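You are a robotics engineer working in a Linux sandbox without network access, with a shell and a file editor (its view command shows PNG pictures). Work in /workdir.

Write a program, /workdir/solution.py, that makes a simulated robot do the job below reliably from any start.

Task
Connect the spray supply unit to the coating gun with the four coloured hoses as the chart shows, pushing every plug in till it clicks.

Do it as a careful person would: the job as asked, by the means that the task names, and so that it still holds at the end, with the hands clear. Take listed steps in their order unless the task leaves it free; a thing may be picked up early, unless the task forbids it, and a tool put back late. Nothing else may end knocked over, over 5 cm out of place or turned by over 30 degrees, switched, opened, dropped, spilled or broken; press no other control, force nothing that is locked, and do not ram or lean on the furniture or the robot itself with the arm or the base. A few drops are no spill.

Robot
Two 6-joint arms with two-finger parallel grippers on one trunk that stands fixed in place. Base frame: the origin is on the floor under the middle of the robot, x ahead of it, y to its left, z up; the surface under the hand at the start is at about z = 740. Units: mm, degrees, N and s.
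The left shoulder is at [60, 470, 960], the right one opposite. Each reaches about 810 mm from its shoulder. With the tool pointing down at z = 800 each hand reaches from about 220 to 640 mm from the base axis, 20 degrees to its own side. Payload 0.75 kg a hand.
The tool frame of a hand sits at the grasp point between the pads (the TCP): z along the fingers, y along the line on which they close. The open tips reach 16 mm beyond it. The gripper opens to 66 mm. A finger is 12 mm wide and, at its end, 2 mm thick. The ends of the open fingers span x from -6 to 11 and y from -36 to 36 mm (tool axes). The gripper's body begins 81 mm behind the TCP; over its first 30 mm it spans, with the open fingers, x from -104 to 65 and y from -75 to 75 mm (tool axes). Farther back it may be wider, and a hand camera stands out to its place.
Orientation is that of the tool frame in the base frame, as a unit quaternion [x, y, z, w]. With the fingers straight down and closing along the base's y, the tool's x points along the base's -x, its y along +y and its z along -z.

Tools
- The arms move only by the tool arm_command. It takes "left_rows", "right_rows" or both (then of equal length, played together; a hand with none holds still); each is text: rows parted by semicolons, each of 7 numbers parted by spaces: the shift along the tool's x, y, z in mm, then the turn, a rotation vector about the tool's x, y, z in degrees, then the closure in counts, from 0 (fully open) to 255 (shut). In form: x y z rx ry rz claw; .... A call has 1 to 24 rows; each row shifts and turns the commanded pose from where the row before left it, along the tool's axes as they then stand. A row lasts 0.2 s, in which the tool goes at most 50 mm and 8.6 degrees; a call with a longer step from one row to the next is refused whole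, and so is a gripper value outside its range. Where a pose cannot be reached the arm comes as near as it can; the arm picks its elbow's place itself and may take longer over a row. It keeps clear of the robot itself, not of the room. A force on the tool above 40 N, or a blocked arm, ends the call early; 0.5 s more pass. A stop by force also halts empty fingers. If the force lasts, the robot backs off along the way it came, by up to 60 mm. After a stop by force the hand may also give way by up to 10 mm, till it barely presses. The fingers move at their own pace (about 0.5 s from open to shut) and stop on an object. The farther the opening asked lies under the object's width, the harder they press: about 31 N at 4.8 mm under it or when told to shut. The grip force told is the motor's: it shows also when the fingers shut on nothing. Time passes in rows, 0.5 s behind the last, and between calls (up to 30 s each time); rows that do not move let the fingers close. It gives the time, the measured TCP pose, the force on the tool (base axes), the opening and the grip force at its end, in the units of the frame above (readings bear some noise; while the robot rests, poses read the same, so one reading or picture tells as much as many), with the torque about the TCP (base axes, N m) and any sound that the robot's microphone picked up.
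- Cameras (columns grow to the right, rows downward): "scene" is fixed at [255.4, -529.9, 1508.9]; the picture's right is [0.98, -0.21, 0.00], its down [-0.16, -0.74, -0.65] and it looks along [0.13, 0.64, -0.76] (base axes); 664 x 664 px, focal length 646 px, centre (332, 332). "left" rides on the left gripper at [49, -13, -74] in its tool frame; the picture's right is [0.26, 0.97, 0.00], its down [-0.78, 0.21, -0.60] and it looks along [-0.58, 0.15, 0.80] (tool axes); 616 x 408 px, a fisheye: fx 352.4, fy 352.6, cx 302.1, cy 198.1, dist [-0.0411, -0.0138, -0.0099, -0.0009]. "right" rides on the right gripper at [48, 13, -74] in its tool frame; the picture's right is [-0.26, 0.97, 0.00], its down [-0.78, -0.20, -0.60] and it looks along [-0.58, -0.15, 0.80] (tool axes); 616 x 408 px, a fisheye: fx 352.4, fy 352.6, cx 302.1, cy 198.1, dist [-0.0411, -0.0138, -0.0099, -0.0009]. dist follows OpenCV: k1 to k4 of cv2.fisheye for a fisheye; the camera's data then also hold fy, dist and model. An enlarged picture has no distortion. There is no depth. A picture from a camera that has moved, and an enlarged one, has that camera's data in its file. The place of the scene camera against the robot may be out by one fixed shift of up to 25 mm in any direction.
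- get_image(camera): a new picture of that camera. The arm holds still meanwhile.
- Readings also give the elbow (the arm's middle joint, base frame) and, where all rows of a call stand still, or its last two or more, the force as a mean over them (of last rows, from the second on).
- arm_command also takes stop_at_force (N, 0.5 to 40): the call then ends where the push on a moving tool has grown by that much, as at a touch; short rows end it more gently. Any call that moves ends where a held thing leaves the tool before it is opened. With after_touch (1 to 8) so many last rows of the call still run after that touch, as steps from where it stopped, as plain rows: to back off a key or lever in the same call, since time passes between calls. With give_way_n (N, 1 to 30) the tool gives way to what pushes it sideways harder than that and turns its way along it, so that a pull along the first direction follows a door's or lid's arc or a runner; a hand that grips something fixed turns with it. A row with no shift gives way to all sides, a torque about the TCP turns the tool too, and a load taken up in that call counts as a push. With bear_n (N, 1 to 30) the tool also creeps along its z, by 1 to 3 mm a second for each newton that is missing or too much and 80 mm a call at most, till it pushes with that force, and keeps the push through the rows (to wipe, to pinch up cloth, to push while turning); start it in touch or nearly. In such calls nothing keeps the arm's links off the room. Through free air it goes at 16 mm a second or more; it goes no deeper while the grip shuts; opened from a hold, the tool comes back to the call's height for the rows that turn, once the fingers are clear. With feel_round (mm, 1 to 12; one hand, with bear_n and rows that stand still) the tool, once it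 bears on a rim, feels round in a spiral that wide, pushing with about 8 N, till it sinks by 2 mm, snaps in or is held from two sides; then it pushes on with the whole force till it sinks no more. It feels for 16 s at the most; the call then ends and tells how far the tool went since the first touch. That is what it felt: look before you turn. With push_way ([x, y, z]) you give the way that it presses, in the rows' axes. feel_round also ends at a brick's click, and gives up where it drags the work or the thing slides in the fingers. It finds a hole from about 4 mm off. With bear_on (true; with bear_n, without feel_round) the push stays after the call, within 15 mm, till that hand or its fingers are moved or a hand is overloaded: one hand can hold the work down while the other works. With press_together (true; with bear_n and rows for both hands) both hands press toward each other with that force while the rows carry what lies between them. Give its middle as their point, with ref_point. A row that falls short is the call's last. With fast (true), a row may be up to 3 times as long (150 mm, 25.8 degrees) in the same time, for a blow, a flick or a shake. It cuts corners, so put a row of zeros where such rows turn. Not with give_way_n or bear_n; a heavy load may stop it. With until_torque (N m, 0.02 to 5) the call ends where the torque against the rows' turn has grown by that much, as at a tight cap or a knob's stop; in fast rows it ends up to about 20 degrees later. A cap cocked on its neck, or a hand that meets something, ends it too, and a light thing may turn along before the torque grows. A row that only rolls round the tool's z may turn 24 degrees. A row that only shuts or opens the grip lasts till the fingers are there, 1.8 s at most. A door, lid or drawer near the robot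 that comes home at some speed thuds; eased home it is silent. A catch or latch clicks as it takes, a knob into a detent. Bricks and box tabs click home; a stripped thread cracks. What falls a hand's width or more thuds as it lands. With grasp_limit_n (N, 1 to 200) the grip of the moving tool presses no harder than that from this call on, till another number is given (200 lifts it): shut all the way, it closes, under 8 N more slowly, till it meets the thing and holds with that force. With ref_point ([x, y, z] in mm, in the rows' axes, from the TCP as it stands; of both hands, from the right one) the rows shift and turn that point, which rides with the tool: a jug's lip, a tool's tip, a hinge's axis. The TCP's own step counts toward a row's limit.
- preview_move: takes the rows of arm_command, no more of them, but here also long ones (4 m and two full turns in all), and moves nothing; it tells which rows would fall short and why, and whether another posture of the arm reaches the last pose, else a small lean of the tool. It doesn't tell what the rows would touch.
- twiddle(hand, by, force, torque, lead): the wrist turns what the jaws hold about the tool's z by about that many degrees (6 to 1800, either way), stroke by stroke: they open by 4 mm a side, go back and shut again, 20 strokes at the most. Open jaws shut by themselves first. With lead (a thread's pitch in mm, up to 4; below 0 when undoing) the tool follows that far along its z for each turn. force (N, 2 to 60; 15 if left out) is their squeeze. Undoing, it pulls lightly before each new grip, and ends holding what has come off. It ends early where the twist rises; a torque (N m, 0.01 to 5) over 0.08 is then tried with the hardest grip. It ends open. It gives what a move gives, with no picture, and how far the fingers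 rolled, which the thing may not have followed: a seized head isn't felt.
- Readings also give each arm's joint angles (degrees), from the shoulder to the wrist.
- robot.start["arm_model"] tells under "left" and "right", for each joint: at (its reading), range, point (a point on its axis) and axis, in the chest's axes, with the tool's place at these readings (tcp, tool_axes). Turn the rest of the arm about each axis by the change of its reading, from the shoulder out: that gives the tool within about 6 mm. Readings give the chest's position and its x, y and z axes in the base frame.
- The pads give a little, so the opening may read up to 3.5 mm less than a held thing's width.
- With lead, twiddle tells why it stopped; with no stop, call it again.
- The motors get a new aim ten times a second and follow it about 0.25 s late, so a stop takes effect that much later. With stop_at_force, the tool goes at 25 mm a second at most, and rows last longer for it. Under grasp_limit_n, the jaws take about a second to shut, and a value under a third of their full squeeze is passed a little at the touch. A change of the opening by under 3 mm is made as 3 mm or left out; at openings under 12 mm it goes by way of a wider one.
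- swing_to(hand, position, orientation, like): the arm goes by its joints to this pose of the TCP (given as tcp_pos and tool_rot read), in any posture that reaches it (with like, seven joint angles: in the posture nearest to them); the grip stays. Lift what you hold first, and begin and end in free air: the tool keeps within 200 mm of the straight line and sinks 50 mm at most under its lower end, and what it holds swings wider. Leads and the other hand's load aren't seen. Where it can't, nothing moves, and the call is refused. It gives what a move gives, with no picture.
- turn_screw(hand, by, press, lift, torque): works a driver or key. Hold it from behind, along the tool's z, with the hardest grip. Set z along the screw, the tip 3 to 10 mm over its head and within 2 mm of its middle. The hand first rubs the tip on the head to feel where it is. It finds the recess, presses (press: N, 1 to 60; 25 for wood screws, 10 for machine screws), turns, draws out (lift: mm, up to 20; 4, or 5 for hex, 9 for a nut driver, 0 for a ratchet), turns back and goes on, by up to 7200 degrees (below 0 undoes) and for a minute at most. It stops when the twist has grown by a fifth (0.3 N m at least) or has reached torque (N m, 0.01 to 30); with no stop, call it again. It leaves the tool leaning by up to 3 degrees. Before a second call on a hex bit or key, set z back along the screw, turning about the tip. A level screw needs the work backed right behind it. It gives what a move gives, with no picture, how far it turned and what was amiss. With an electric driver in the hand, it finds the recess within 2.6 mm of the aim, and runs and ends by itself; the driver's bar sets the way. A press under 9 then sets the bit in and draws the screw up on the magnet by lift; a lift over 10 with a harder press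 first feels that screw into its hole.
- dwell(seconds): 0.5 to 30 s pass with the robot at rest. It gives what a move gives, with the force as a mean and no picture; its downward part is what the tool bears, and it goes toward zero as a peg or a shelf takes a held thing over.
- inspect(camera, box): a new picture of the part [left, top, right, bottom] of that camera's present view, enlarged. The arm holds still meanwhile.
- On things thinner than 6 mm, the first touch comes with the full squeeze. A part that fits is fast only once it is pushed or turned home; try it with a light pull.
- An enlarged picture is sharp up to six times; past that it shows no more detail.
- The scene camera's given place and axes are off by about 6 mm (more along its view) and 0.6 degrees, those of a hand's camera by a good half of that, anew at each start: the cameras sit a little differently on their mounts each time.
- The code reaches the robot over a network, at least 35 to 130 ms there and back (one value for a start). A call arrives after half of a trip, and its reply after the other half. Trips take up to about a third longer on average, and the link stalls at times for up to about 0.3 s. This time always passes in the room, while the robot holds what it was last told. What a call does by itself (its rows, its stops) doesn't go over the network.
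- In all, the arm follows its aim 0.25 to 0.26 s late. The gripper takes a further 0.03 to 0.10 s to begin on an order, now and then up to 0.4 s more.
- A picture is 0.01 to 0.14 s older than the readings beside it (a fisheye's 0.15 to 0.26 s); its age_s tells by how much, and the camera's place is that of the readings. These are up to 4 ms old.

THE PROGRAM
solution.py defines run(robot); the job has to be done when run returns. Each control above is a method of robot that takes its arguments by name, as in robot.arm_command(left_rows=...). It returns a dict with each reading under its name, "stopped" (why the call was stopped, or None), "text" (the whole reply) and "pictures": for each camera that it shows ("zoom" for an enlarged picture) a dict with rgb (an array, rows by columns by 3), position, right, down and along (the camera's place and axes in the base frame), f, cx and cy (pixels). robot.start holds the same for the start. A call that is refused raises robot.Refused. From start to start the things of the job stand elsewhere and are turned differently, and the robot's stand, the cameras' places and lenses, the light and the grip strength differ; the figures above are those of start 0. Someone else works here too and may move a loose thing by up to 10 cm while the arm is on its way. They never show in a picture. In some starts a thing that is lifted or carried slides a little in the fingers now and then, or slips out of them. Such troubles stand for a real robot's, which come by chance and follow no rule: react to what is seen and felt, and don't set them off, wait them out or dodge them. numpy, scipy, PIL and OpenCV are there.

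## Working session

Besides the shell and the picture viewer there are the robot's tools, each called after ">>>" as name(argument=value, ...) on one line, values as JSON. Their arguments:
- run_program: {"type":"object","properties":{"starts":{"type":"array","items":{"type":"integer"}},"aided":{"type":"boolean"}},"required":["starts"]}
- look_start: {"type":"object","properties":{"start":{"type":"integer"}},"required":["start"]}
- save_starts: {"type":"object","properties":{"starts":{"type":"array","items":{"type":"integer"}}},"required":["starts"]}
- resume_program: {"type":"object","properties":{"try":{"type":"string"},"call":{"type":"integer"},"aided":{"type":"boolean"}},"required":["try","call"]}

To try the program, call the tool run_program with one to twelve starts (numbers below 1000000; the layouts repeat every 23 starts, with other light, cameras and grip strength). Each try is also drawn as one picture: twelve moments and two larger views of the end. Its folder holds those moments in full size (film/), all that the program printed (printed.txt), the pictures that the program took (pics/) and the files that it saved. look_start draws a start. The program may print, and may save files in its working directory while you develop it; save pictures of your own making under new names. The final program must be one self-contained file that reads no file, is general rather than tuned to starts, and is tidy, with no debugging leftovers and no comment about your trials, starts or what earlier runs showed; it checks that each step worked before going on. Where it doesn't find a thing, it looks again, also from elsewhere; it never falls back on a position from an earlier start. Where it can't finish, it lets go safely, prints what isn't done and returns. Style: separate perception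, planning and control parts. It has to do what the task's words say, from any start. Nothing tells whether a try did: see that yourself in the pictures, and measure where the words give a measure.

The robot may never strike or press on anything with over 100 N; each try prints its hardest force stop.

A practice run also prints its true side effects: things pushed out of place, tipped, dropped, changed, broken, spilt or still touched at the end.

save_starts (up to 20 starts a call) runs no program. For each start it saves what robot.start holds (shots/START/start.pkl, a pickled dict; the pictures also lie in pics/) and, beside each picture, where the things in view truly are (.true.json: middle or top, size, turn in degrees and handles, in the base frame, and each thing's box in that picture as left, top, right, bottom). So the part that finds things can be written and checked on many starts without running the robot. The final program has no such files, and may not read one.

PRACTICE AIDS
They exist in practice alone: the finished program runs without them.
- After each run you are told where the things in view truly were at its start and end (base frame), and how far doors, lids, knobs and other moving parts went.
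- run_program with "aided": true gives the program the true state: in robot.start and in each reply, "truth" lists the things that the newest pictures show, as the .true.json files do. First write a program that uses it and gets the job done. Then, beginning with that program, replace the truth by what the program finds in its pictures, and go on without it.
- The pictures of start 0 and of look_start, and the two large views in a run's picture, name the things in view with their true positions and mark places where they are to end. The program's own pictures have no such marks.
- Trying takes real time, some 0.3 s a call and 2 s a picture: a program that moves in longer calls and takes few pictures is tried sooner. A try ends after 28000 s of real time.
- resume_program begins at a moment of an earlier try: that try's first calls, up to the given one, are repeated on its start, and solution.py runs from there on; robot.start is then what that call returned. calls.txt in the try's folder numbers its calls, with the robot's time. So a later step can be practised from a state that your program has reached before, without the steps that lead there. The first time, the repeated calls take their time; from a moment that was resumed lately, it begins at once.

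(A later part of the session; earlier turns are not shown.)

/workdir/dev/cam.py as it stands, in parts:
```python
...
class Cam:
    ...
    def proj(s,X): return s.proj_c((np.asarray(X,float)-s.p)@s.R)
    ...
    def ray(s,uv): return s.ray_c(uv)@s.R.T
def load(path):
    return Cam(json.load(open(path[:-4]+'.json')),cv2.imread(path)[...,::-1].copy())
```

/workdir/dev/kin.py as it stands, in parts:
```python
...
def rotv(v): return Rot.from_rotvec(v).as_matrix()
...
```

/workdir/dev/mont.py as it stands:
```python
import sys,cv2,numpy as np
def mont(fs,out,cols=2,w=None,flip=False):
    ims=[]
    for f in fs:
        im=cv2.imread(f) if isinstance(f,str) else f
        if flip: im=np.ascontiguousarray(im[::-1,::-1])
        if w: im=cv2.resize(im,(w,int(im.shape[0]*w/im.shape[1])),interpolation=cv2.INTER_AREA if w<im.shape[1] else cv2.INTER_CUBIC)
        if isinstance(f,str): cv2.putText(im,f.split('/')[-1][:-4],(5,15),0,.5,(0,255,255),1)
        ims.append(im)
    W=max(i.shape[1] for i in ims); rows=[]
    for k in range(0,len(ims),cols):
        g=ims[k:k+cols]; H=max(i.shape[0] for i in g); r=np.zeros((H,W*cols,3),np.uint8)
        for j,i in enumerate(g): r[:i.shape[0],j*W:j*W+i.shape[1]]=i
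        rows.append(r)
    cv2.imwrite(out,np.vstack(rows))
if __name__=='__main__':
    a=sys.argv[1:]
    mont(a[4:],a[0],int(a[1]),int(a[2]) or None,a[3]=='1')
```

View /workdir/tmp/m.png

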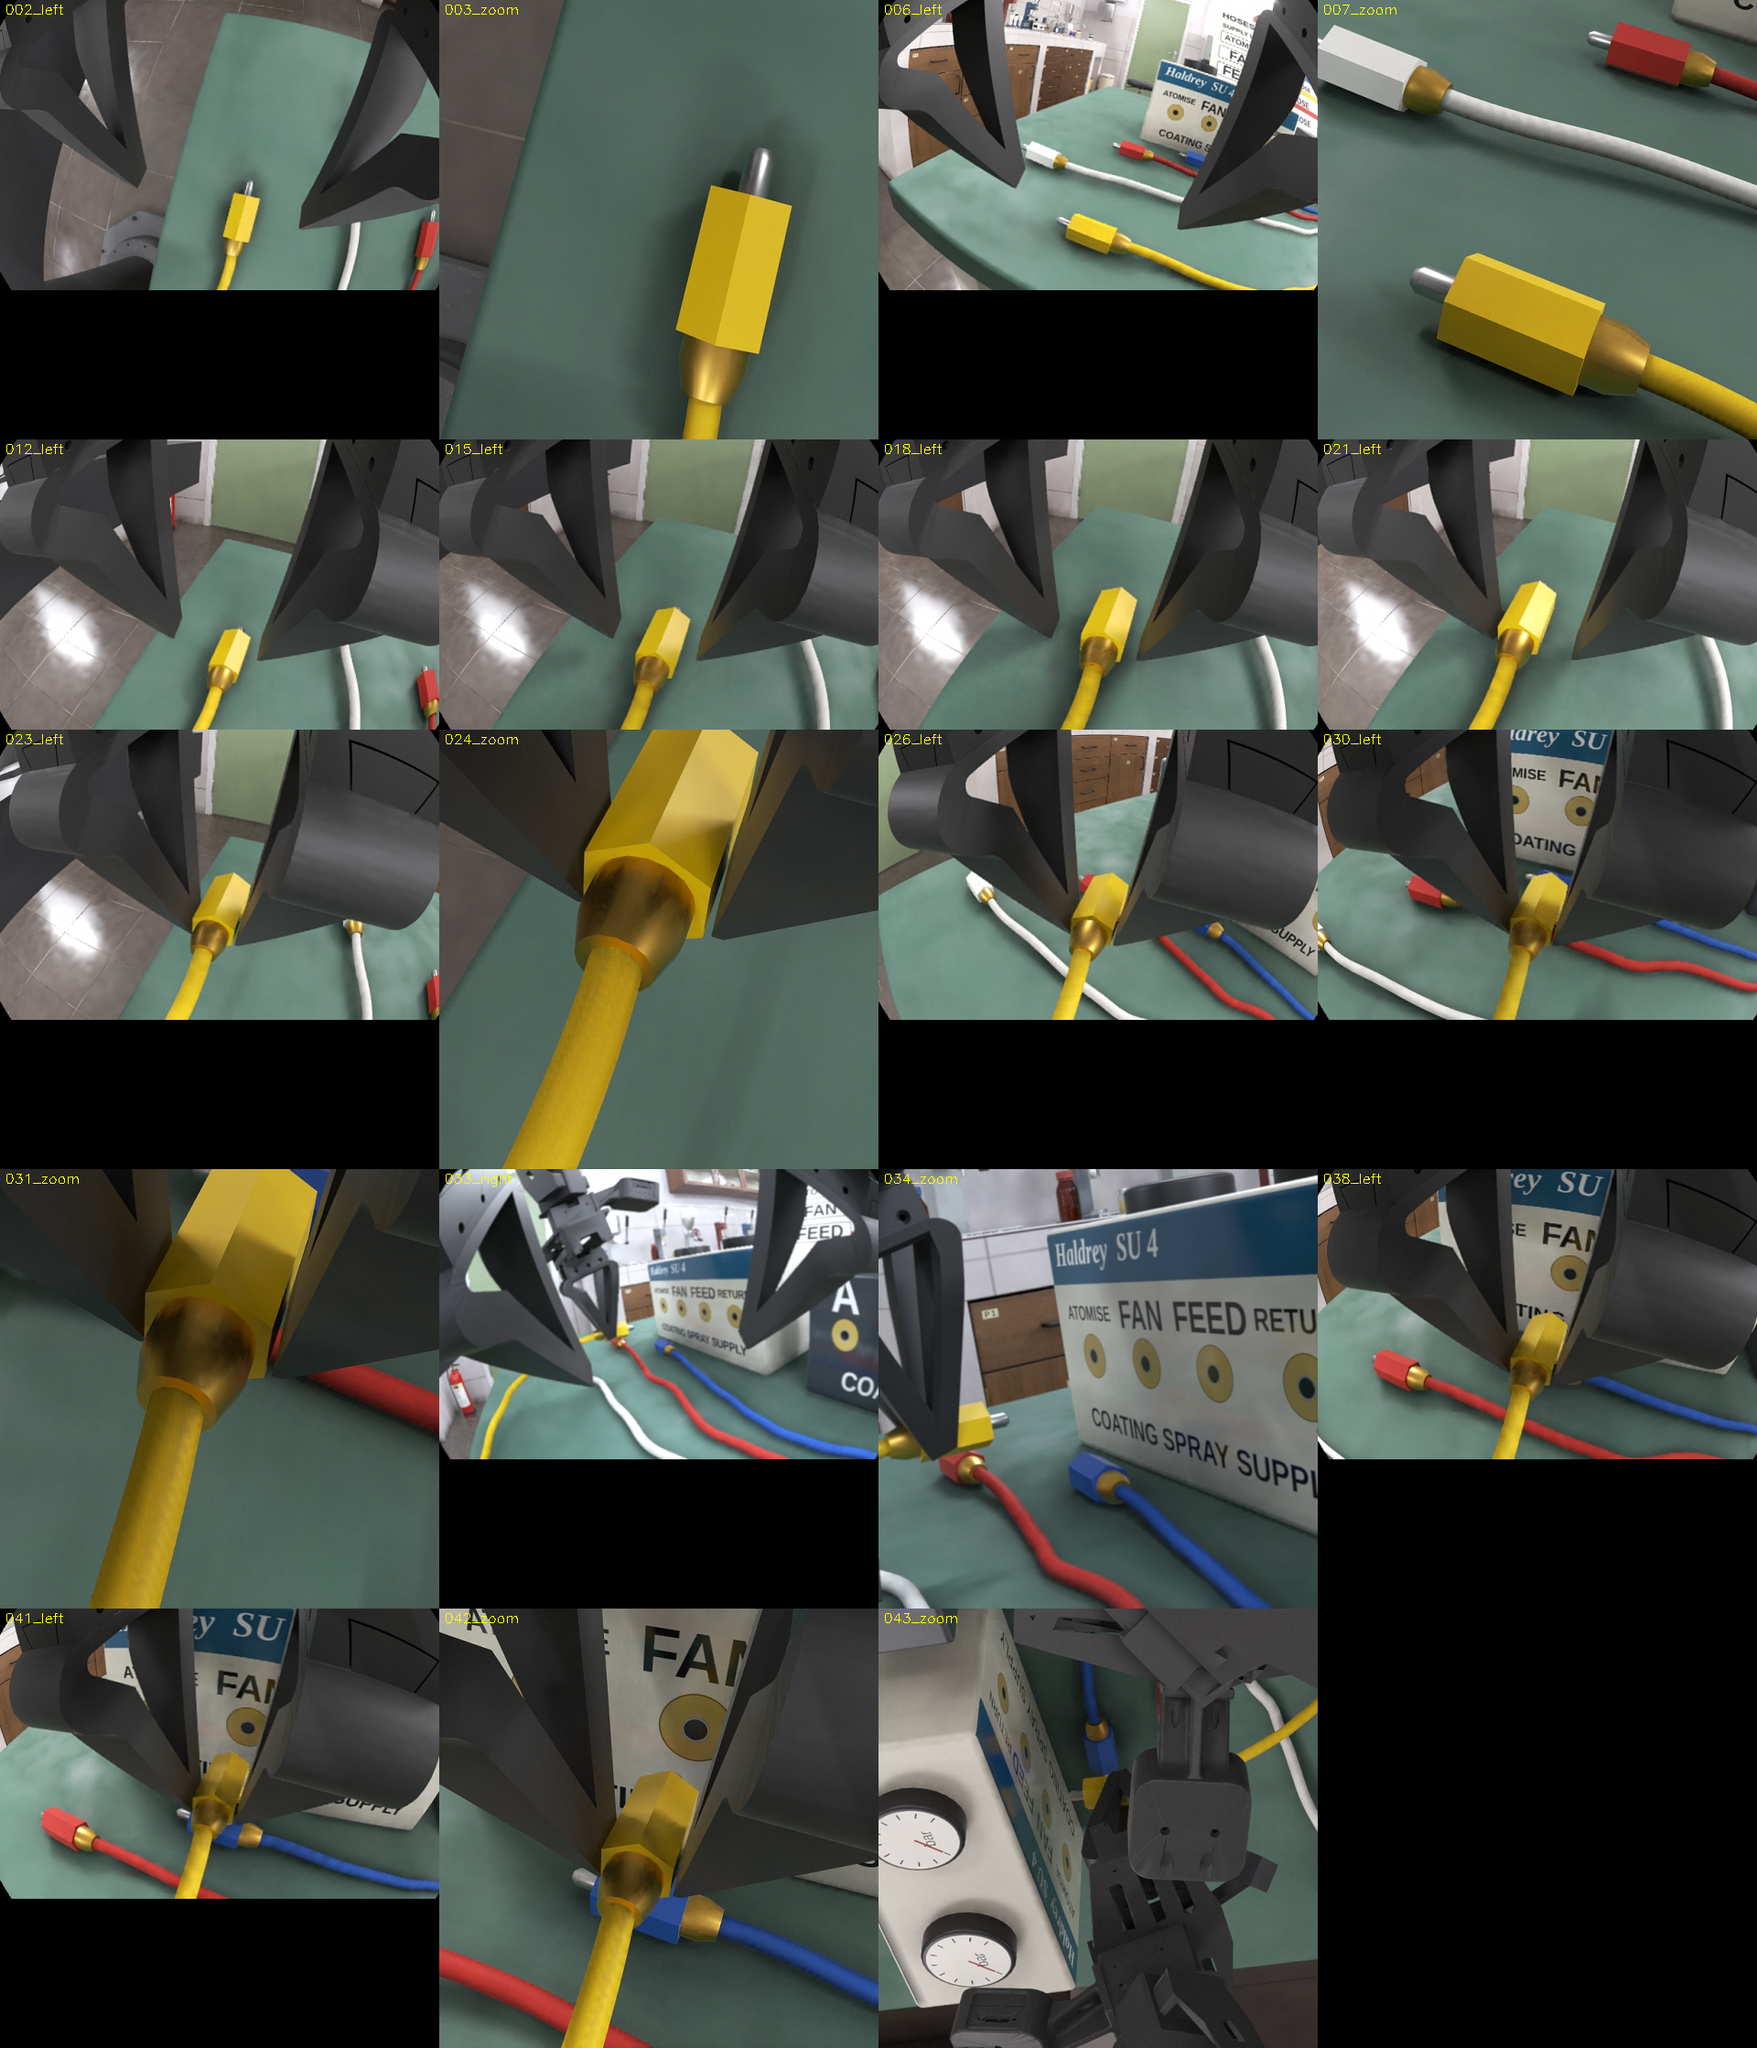

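```bash
cd /workdir; grep -h "open" runs/007_start0/printed.txt | head -3 | cut -c1-200; python3 - <<'EOF'
import sys; sys.path.insert(0,'dev')
from face import *
from mont import mont
LOG=pickle.load(open('runs/007_start0/log.pkl','rb'))
print([(e[3]['left_opening'],e[3]['left_gripper_force']) for e in LOG if e[0]=='pic'])
ims=[]
for f,b in [('runs/006_start0/pics/007_left.png',(380,100,500,220)),('runs/006_start0/pics/007_left.png',(120,60,240,180)),('shots/22/pics/000_left.png',(380,100,500,220)),('shots/22/pics/000_left.png',(120,60,240,180)),('shots/8/pics/000_right.png',(130,110,250,230)),('shots/8/pics/000_right.png',(370,70,490,190))]:
    im=cv2.imread(f)[b[1]:b[3],b[0]:b[2]]; im=cv2.resize(im,None,fx=5,fy=5,interpolation=cv2.INTER_CUBIC)
    im=(255*(im/255.)**.55).astype(np.uint8)
    for k in range(0,120,10):
        cv2.putText(im,str(b[0]+k),(k*5,10),0,.35,(0,0,255)); cv2.line(im,(k*5+2,10),(k*5+2,20),(0,0,255)); cv2.putText(im,str(b[1]+k),(0,k*5+5),0,.35,(0,0,255)); cv2.line(im,(25,k*5+2),(35,k*5+2),(0,0,255))
    ims.append(im)
mont(ims,'tmp/m.png',2)
EOF
```

```text
l cmd [254.7  337.95 802.46] pm [260.1 333.7 807.1] lag [ 2.18  1.62  1.52 -4.79  2.62  3.02] F [0.9, -2.1, 4.0] open 33.0 0.1 8.1 
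l cmd [292.98 337.55 748.58] pm [293.8 334.7 758. ] lag [ 2.09  1.99  1.13 -7.37 -1.64  4.82] F [2.0, -0.1, 0.2] open 30.5 0.1 17.6 stopped in row 1 (left hand): the force on the tool passed its limit
left_opening: 30.5
[(66.1, 0.1), (66.1, 0.1), (66.1, 0.1), (66.1, 0.1), (33.0, 0.1), (33.0, 0.1), (33.9, 2.7), (30.5, 0.1), (16.0, 30.9), (16.0, 30.9), (16.0, 31.1), (16.0, 31.0), (16.0, 31.0), (16.0, 31.1), (16.0, 31.1), (16.0, 31.1), (16.0, 30.9), (16.0, 30.9)]
```

View /workdir/tmp/m.png

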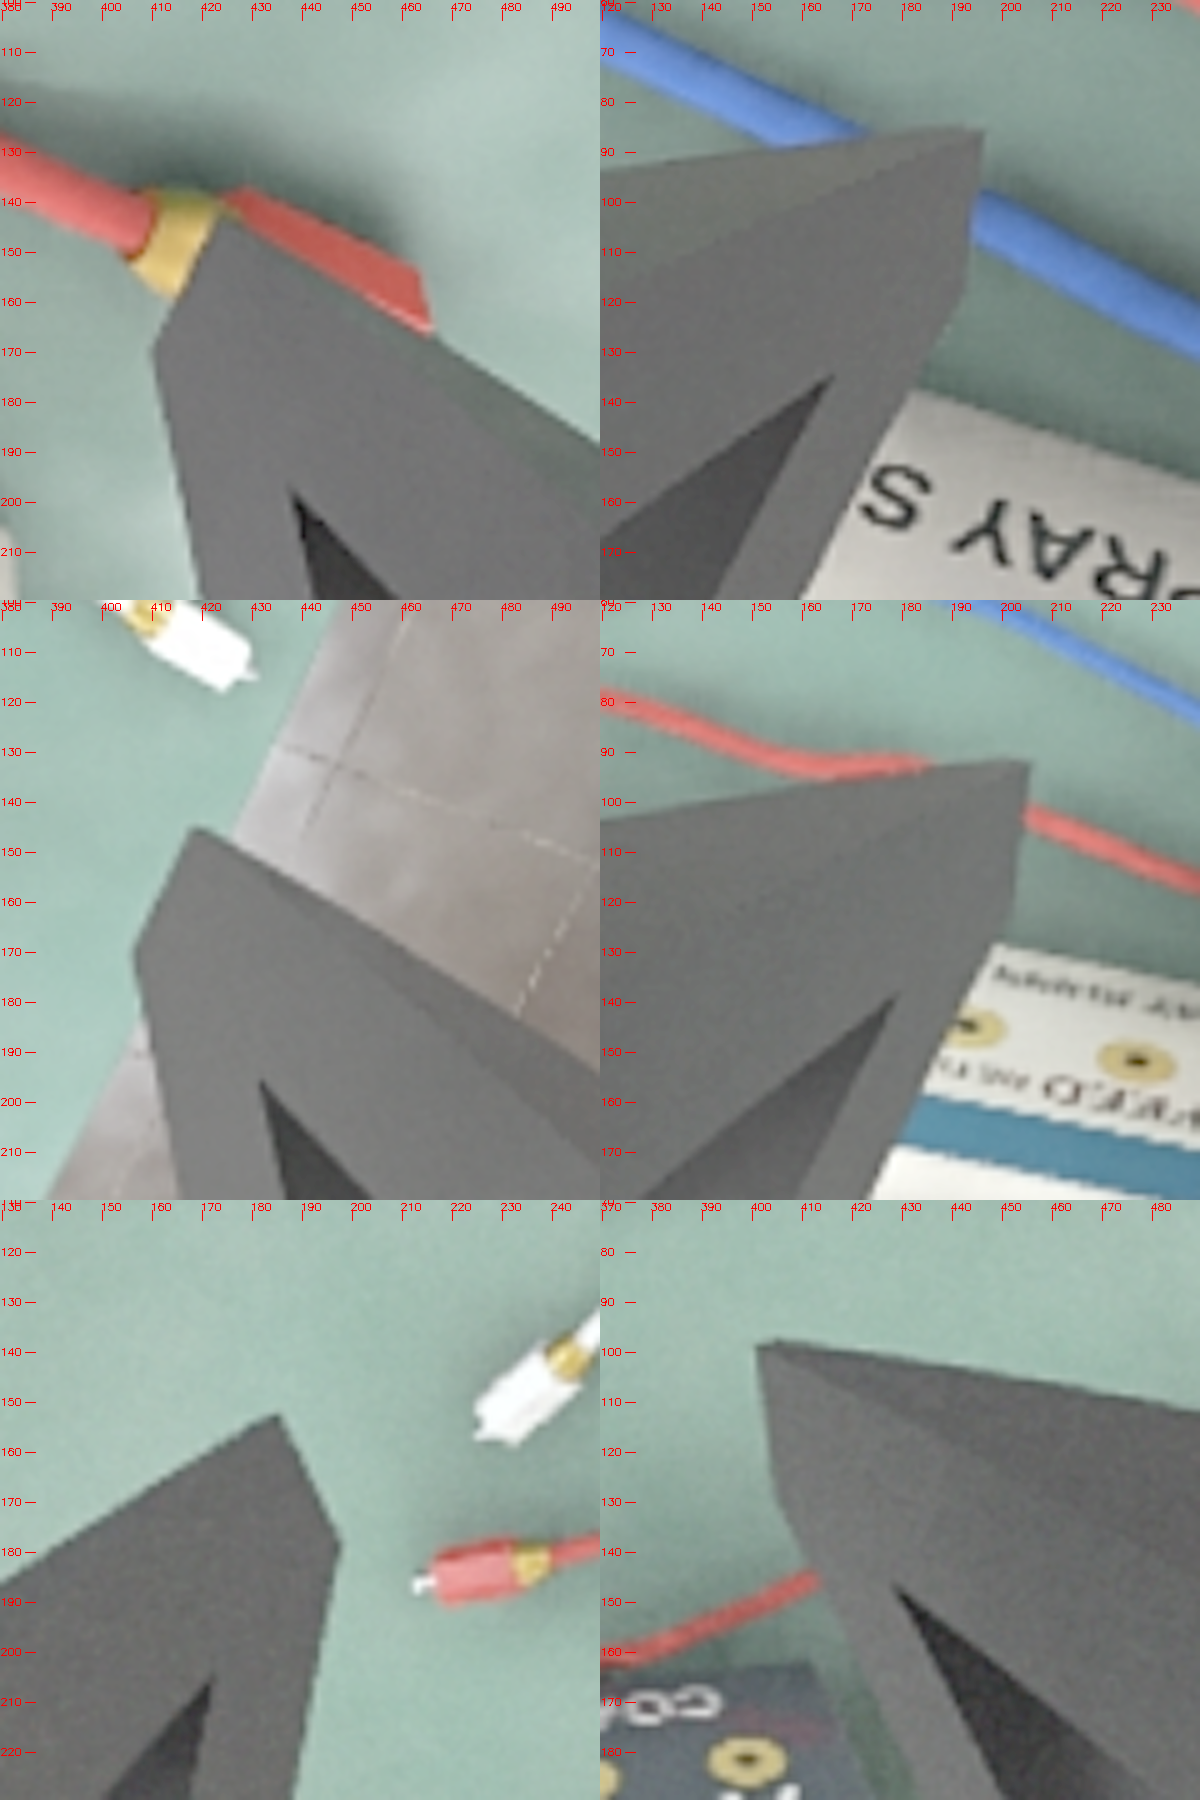

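```bash
cd /workdir; cat > dev/fing.py <<'EOF'
import sys; sys.path.insert(0,'dev')
from face import *
def toolcam(st,side,d=None):
    c=Cam(d or st['pictures'][side]); tcp=np.array(st[side+'_tcp_pos']); Rt=Rot.from_quat(st[side+'_tool_rot']).as_matrix()
    c.p=Rt.T@(c.p-tcp); c.R=Rt.T@c.R; return c
if __name__=='__main__':
  for s,side,pts in [(0,'left',[(422,142,1),(410,170,1),(420,220,1),(499,190,1),(196,86,-1),(192,119,-1),(160,180,-1),(120,95,-1),(120,117,-1)]),(22,'left',[(418,145,1),(406,171,1),(416,220,1),(499,194,1),(205,92,-1),(201,125,-1),(174,180,-1)]),(8,'right',[(185,153,-1),(197.5,179,-1),(188,230,-1),(130,186,-1),(401,99,1),(405,131,1),(430,190,1)])]:
    st=pickle.load(open(f'shots/{s}/start.pkl','rb')); c=toolcam(st,side); print(side,c.p,c.R.T.round(3).tolist())
    for u,v,sg in pts:
        r=c.ray([u,v]); print('  ',c.p+r*(33*sg-c.p[1])/r[1], c.p+r*(16-c.p[2])/r[2])
  for side in ['left','right']:
    print(np.array([toolcam(pickle.load(open(f'shots/{s}/start.pkl','rb')),side).p for s in range(0,23,4)]).round(1).tolist())
EOF
python3 dev/fing.py
```

```text
left [ 48.64 -11.61 -74.  ] [[0.254, 0.967, 0.001], [-0.777, 0.205, -0.596], [-0.576, 0.151, 0.803]]
   [14.6  33.   12.81] [13.35 34.64 16.  ]
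   [ 5.11 33.   12.1 ] [ 3.14 35.02 16.  ]
   [ 0.92 33.   -6.14] [-14.66  47.56  16.  ]
   [ 25.57  33.   -26.04] [ 5.36 72.09 16.  ]
   [ 12.74 -33.    18.17] [ 13.59 -32.5   16.  ]
   [  1.97 -33.    18.65] [  3.3  -32.39  16.  ]
   [ -1.08 -33.    -9.42] [-20.65 -41.42  16.  ]
   [ 28.74 -33.   -30.98] [  7.   -56.36  16.  ]
   [ 25.12 -33.   -30.78] [ -0.35 -56.16  16.  ]
left [ 47.45 -13.4  -74.07] [[0.256, 0.967, -0.0], [-0.776, 0.205, -0.597], [-0.577, 0.153, 0.802]]
   [10.16 33.   17.41] [10.74 32.28 16.  ]
   [ 0.49 33.   17.23] [ 1.12 32.37 16.  ]
   [-3.58 33.   -2.05] [-16.37  44.63  16.  ]
   [ 22.99  33.   -24.99] [ 2.56 71.76 16.  ]
   [  7.5  -33.    24.47] [ 10.93 -31.32  16.  ]
   [ -4.49 -33.    25.69] [  0.56 -31.1   16.  ]
   [ -6.79 -33.    -2.58] [-20.88 -38.09  16.  ]
right [ 48.59  12.6  -74.21] [[-0.256, 0.967, 0.001], [-0.776, -0.205, -0.597], [-0.577, -0.154, 0.803]]
   [ 10.95 -33.    12.57] [  9.47 -34.8   16.  ]
   [  1.46 -33.    12.52] [ -0.43 -34.83  16.  ]
   [ -2.75 -33.    -6.22] [-19.52 -47.9   16.  ]
   [ 20.61 -33.   -17.8 ] [  3.84 -60.32  16.  ]
   [ 4.87 33.   27.7 ] [ 9.89 30.66 16.  ]
   [-7.11 33.   28.44] [-0.35 30.53 16.  ]
   [-12.01  33.     1.32] [-23.79  36.96  16.  ]
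[[48.6, -11.6, -74.0], [47.9, -13.4, -74.2], [47.9, -12.7, -74.1], [47.9, -13.7, -74.1], [48.2, -13.9, -74.4], [48.2, -13.5, -74.2]]
[[47.8, 12.6, -74.6], [48.5, 12.7, -74.2], [48.6, 12.6, -74.2], [48.9, 12.7, -74.2], [48.7, 12.7, -74.4], [49.2, 12.6, -74.3]]
```

```bash
cd /workdir; cat > dev/track.py <<'EOF'
import sys; sys.path.insert(0,'dev')
from face import *
def tone(rgb,blur=0.7):
    return cv2.GaussianBlur(np.sqrt(rgb.astype(np.float32)/255+.02),(0,0),blur)
def sample(img,uv):
    uv=uv.astype(np.float32); sh=uv.shape[:-1]; uv=uv.reshape(-1,sh[-1],2)
    return cv2.remap(img,uv[...,0],uv[...,1],cv2.INTER_LINEAR,borderMode=cv2.BORDER_REPLICATE).reshape(sh+img.shape[2:])
def find_edges(img,u,n,reach,half=1.0,weak=.02):
    s=np.arange(-reach-half-.5,reach+half+.51,.5); k=int(half*4)
    v=sample(img,u[:,None]+n[:,None]*s[None,:,None])
    g=np.linalg.norm(v[:,k:]-v[:,:-k],axis=2); at=(s[k:]+s[:-k])/2
    peak=(g[:,1:-1]>=g[:,:-2])&(g[:,1:-1]>=g[:,2:])&(g[:,1:-1]>weak)
    sc=peak*g[:,1:-1]/(g[:,1:-1]+.05)*np.exp(-.5*(at[1:-1]/reach)**2*2)
    i=sc.argmax(1)+1; r=np.arange(len(u)); a,b,c=g[r,i-1],g[r,i],g[r,i+1]
    off=at[i]+.25*(a-c)/np.minimum(a-2*b+c,-1e-6)
    h,w=img.shape[:2]
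    ok=(sc.max(1)>0)&(u[:,0]>3)&(u[:,1]>3)&(u[:,0]<w-4)&(u[:,1]<h-4)
    return off,ok
def normals(cam,P,T):
    u=cam.proj(P); t=cam.proj(P+.1*T)-u; t/=np.linalg.norm(t,axis=-1,keepdims=True)+1e-9
    return u,np.stack([-t[...,1],t[...,0]],-1)
def seg(a,b,n,e=.08):
    a,b=np.array(a,float),np.array(b,float); t=np.linspace(e,1-e,n)[:,None]
    return a+t*(b-a),np.tile((b-a)/np.linalg.norm(b-a),(n,1))
def draw(cam,P,ok=None,zoom=1):
    im=cv2.resize(cam.rgb[...,::-1].copy(),None,fx=zoom,fy=zoom,interpolation=cv2.INTER_CUBIC)
    for k,u in enumerate(cam.proj(P)): cv2.circle(im,(int(round(((u[0]+.5)*zoom-.5)*16)),int(round(((u[1]+.5)*zoom-.5)*16))),20,(255,0,255) if ok is None or ok[k] else (255,255,0),-1,cv2.LINE_AA,4)
    return im
EOF
cat > dev/fing2.py <<'EOF'
import sys; sys.path.insert(0,'dev')
from track import *
from fing import toolcam
def fmodel(g,side,w):
    xa,xb,far,near,ox,oy,th,zb=g; s=1 if side=='left' else -1; h=w/2
    parts=[]
    for y in (s*h,-s*h):
        parts+=[seg((xa,y,16),(xb,y,zb),8,.15),seg((xb,y,zb),(xb-far*14,y,zb-14),10)]
    parts+=[seg((xa,s*h,16),(xa+near*20,s*h,-4),10), seg((xa,-s*(h+th),16),(xa+near*14,-s*(h+th+oy*14),2),10)]
    return np.vstack([p[0] for p in parts]),np.vstack([p[1] for p in parts])
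g=np.array([11,1,.23,.3,.3,.3,1.2,16.]); C=[]
for s in range(25):
    st=pickle.load(open(f'shots/{s}/start.pkl','rb'))
    for side in ['left','right']:
        c=toolcam(st,side); C.append((c,side,st[side+'_opening'],tone(c.rgb),c.p.copy()))
X=np.zeros((len(C),3))
for k,(c,side,w,img,p0) in enumerate(C):
    P,T=fmodel(g,side,w); u,n=normals(c,P,T)
    G=np.stack(np.meshgrid(*[np.arange(-8,8.1,.7)]*3),-1).reshape(-1,3)
    U=c.proj(P[None]-G[:,None]); gi=tone(c.rgb,1.5); d=np.linalg.norm(sample(gi,U+1.5*n)-sample(gi,U-1.5*n),axis=-1)
    X[k]=G[(d/(d+.05)).mean(1).argmax()]
for reach in [4,3,2,2,1.5]:
    obs=[]
    for k,(c,side,w,img,p0) in enumerate(C):
        P,T=fmodel(g,side,w); u,n=normals(c,P-X[k],T); off,ok=find_edges(img,u,n,reach); obs.append((u+n*off[:,None],n,ok))
    def f(x):
        gg=x[:8]; XX=x[8:].reshape(-1,3); r=[]
        M={}
        for k,(c,side,w,img,p0) in enumerate(C):
            if (side,w) not in M: M[side,w]=fmodel(gg,side,w)[0]
            t,n,ok=obs[k]; r.append(((c.proj(M[side,w]-XX[k])-t)*n).sum(1)*ok/.4)
        return np.concatenate(r+[XX.ravel()/3,(gg-g)/5])
    sp=np.zeros((len(C)*56+len(C)*3+8,8+3*len(C)),bool); sp[:,:8]=1
    for k in range(len(C)): sp[k*56:k*56+56,8+3*k:11+3*k]=1; sp[len(C)*56+3*k:len(C)*56+3*k+3,8+3*k:11+3*k]=1
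    sol=least_squares(f,np.r_[g,X.ravel()],jac_sparsity=sp,loss='soft_l1',max_nfev=25,x_scale='jac'); g=sol.x[:8]; X=sol.x[8:].reshape(-1,3)
    r=f(sol.x)[:len(C)*56].reshape(len(C),56)*.4
    print(g.round(3).tolist(),np.median(np.abs(r)),X.mean(0),X.std(0))
print(np.c_[X,(np.abs(r)<.7).mean(1)][[0,1,2,3,46,47,48,49]], (np.abs(r)<.7).mean(1).min(), np.abs(X).max(0))
print(np.median(r[0::2],0))
EOF
time python3 dev/fing2.py
```

```text
[9.109, -1.108, 0.206, 0.311, 0.3, 0.089, 0.967, 16.105] 0.31295092957202686 [0.03 0.01 0.42] [2.84 2.12 3.73]
[8.985, -1.24, 0.202, 0.314, 0.3, 0.104, 1.048, 16.074] 0.2912978797626066 [-0.08  0.    0.43] [2.86 2.12 3.74]
[8.98, -1.247, 0.201, 0.314, 0.3, 0.097, 1.056, 16.076] 0.3006307542107552 [-0.08  0.01  0.43] [2.86 2.12 3.74]
[8.98, -1.244, 0.201, 0.314, 0.3, 0.098, 1.029, 16.08] 0.29960572583042633 [-0.08  0.01  0.43] [2.86 2.12 3.74]
[8.975, -1.242, 0.203, 0.314, 0.3, 0.1, 1.001, 16.078] 0.2788121764792595 [-0.08  0.01  0.43] [2.86 2.12 3.73]
[[-5.15 -0.9   1.73  0.62]
 [ 0.83  2.85 -0.92  0.86]
 [ 4.35 -4.56  0.56  0.82]
 [-4.53 -1.89  4.23  0.64]
 [ 0.06  0.77  0.07  0.88]
 [-2.2  -0.49 -3.93  0.84]
 [ 0.54 -0.06 -4.17  0.91]
 [ 2.51  4.31 -3.23  0.77]] 0.42857142857142855 [7.27 4.64 7.44]
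[ 0.13  0.11  0.12  0.18  0.18  0.16  0.14  0.15  0.   -0.01 -0.09 -0.06 -0.12 -0.18 -0.07 -0.13 -0.3  -0.24  0.11  0.17  0.14  0.18  0.28  0.36  0.44  0.44  0.17  0.04 -0.19 -0.18 -0.35 -0.65 -0.81
 -0.99 -1.04 -0.36 -0.39  0.12  0.03  0.03  0.01  0.05 -0.03  0.04  0.    0.16  0.   -0.02 -0.03 -0.01  0.   -0.04  0.09 -0.02 -0.08  0.  ]
real	0m8.708s
user	0m8.430s
sys	0m0.711s
```

```bash
cd /workdir; cat > dev/plugm.py <<'EOF'
import sys; sys.path.insert(0,'dev')
from track import *
from mont import mont
# plug frame: x toward tip, z through a corner
G0=dict(r=8.5,L=26.,rf=6.5,re=4.2,Lf=10.,rn=2.6,Ln=10.,mid=.5)
def pmodel(g,eye):
    r,L,rf,re,Lf,rn,Ln,rm=g
    a=np.arange(6)*np.pi/3; c=np.c_[0*a,np.sin(a),np.cos(a)]*r; ex=np.array([1.,0,0])
    nf=(c+np.roll(c,-1,0))/2; vis=((eye-nf)*nf).sum(1)>0
    P=[]
    for k in range(6):
        k1=(k+1)%6
        if vis[k] or vis[k-1]: P.append(seg(c[k]-ex*L/2,c[k]+ex*L/2,12))
        if vis[k]: P.append(seg(c[k]+ex*L/2,c[k1]+ex*L/2,6,.15)); P.append(seg(c[k]-ex*L/2,c[k1]-ex*L/2,6,.15))
    up=eye*[0,1,1]; d=np.linalg.norm(up); up=up/d; sd=np.cross(ex,up)
    for s in (1,-1):
        P.append(seg(ex*(L/2+Ln*.45)+s*sd*rn,ex*(L/2+Ln*.7)+s*sd*rn,4))
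    t=np.linspace(-1,1,9)[:,None]
    P.append((-ex*(L/2+Lf)+re*(np.cos(t)*up+np.sin(t)*sd),-np.sin(t)*up+np.cos(t)*sd))
    t=np.linspace(-1,1,9)[:,None]
    P.append((-ex*(L/2)+rf*(np.cos(t)*up+np.sin(t)*sd),-np.sin(t)*up+np.cos(t)*sd))
    P.append(seg(ex*(L/2+Ln)-sd*.7,ex*(L/2+Ln)+sd*.7,3))
    return np.vstack([p[0] for p in P]),np.vstack([p[1] for p in P])
def pose(x,p0,R0): return p0+x[:3],R0@rotv(np.radians(x[3:6]))
if __name__=='__main__':
    P_='runs/007_start0/pics/'
    g=np.array(list(G0.values()))
    k=616/480*1920/1778
    # hand-picked corners in the flipped montage: top-front, top-rear, side-front, side-rear
    picks={'003_zoom':([(759-444.5,198),(724-444.5,349),(720-444.5,188),(684-444.5,333),(801-444.5,208),(768-444.5,357)],[(13,0,8.5),(-13,0,8.5),(13,7.36,4.25),(-13,7.36,4.25),(13,-7.36,4.25),(-13,-7.36,4.25)]),
      '007_zoom':([(1485-1333.5,263),(1622-1333.5,316),(1461-1333.5,309),(1609-1333.5,367),(1454-1333.5,342),(1591-1333.5,399)],[(13,0,8.5),(-13,0,8.5),(13,7.36,4.25),(-13,7.36,4.25),(13,7.36,-4.25),(-13,7.36,-4.25)]),
      '024_zoom':([(665-444.5,850-738),(592-444.5,861-738),(720-444.5,893-738),(767-444.5,762-738),(712-444.5,948-738)],[(-13,0,8.5),(-13,7.36,4.25),(-13,-7.36,4.25),(13,-7.36,4.25),(-13,-7.36,-4.25)])}
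    V=[]
    for n,(uv,X) in picks.items():
        c=load(P_+n+'.png'); uv=615-np.array(uv)*k; X=np.array(X,float)
        p0=np.array([302,345,747. if n<'02' else 790]); R0=Rot.from_euler('z',90,degrees=True).as_matrix()
        def f(x): p,R=pose(x,p0,R0); return (c.proj(p+X@R.T)-uv).ravel()
        s=least_squares(f,np.zeros(6)); print(n,s.x,np.abs(s.fun).max()); V.append([c,tone(c.rgb,1),*pose(s.x,p0,R0)])
    X=np.zeros((3,6))
    for reach in [14,10,6,4,3,2]:
        obs=[]
        for (c,img,p0,R0),x in zip(V,X):
            p,R=pose(x,p0,R0); eye=R.T@(c.p-p); P,T=pmodel(g,eye); u,n=normals(c,p+P@R.T,T@R.T); off,ok=find_edges(img,u,n,reach); obs.append((u+n*off[:,None],n,ok,eye))
        def f(z):
            r=[]
            for (c,img,p0,R0),x,(t,n,ok,eye) in zip(V,z[8:].reshape(-1,6),obs):
                p,R=pose(x,p0,R0); P=pmodel(z[:8],eye)[0]
                r.append(((c.proj(p+P@R.T)-t)*n).sum(1)*ok/(reach/4) if len(P)==len(t) else np.ones(len(t))*50)
            return np.concatenate(r+[[(z[0]-8.5)*1e3],(z[:8]-g)/3])
        s=least_squares(f,np.r_[g,X.ravel()],loss='cauchy'); g=s.x[:8]; X=s.x[8:].reshape(-1,6); print(g,np.median(np.abs(s.fun))*reach/4)
    ims=[]
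    for (c,img,p0,R0),x in zip(V,X):
        p,R=pose(x,p0,R0); P,T=pmodel(g,R.T@(c.p-p)); ims.append(draw(c,p+P@R.T)); print(p,Rot.from_matrix(R).as_euler('ZYX',degrees=True),np.linalg.norm(p-c.p))
    mont(ims,'tmp/m.png',3,None,True)
EOF
python3 dev/plugm.py
```

```text
003_zoom [-4.21 -1.28  1.95 -2.66 -3.3  -7.34] 1.518238521407227
007_zoom [-13.29  -8.84  -0.63  -4.25  -7.9   -2.26] 3.330983031810547
024_zoom [-10.3   -9.71   0.78   1.41   2.34  -6.04] 5.531018856147739
[ 8.5  25.47  7.29  4.23  9.66  2.13  9.17  0.5 ] 0.32152067132048945
[ 8.5  25.49  7.62  4.23  9.64  2.13  9.23  0.5 ] 0.1876373994044174
[ 8.5  25.5   7.6   4.22  9.64  2.16  9.23  0.5 ] 0.17114994433158517
[ 8.5  25.5   7.56  4.23  9.65  2.16  9.22  0.5 ] 0.12999209662796285
[ 8.5  25.49  7.55  4.24  9.67  2.13  9.2   0.5 ] 0.1086391158004851
[ 8.5  25.48  7.55  4.24  9.67  2.16  9.2   0.5 ] 0.10629327247810202
[297.72 343.63 752.17] [82.5  -0.69 -3.17] 144.42257137459688
[286.54 335.82 748.1 ] [81.94 -3.03  0.39] 145.14785274460212
[291.66 334.74 791.33] [82.95  0.16  0.75] 95.57305309896653
```

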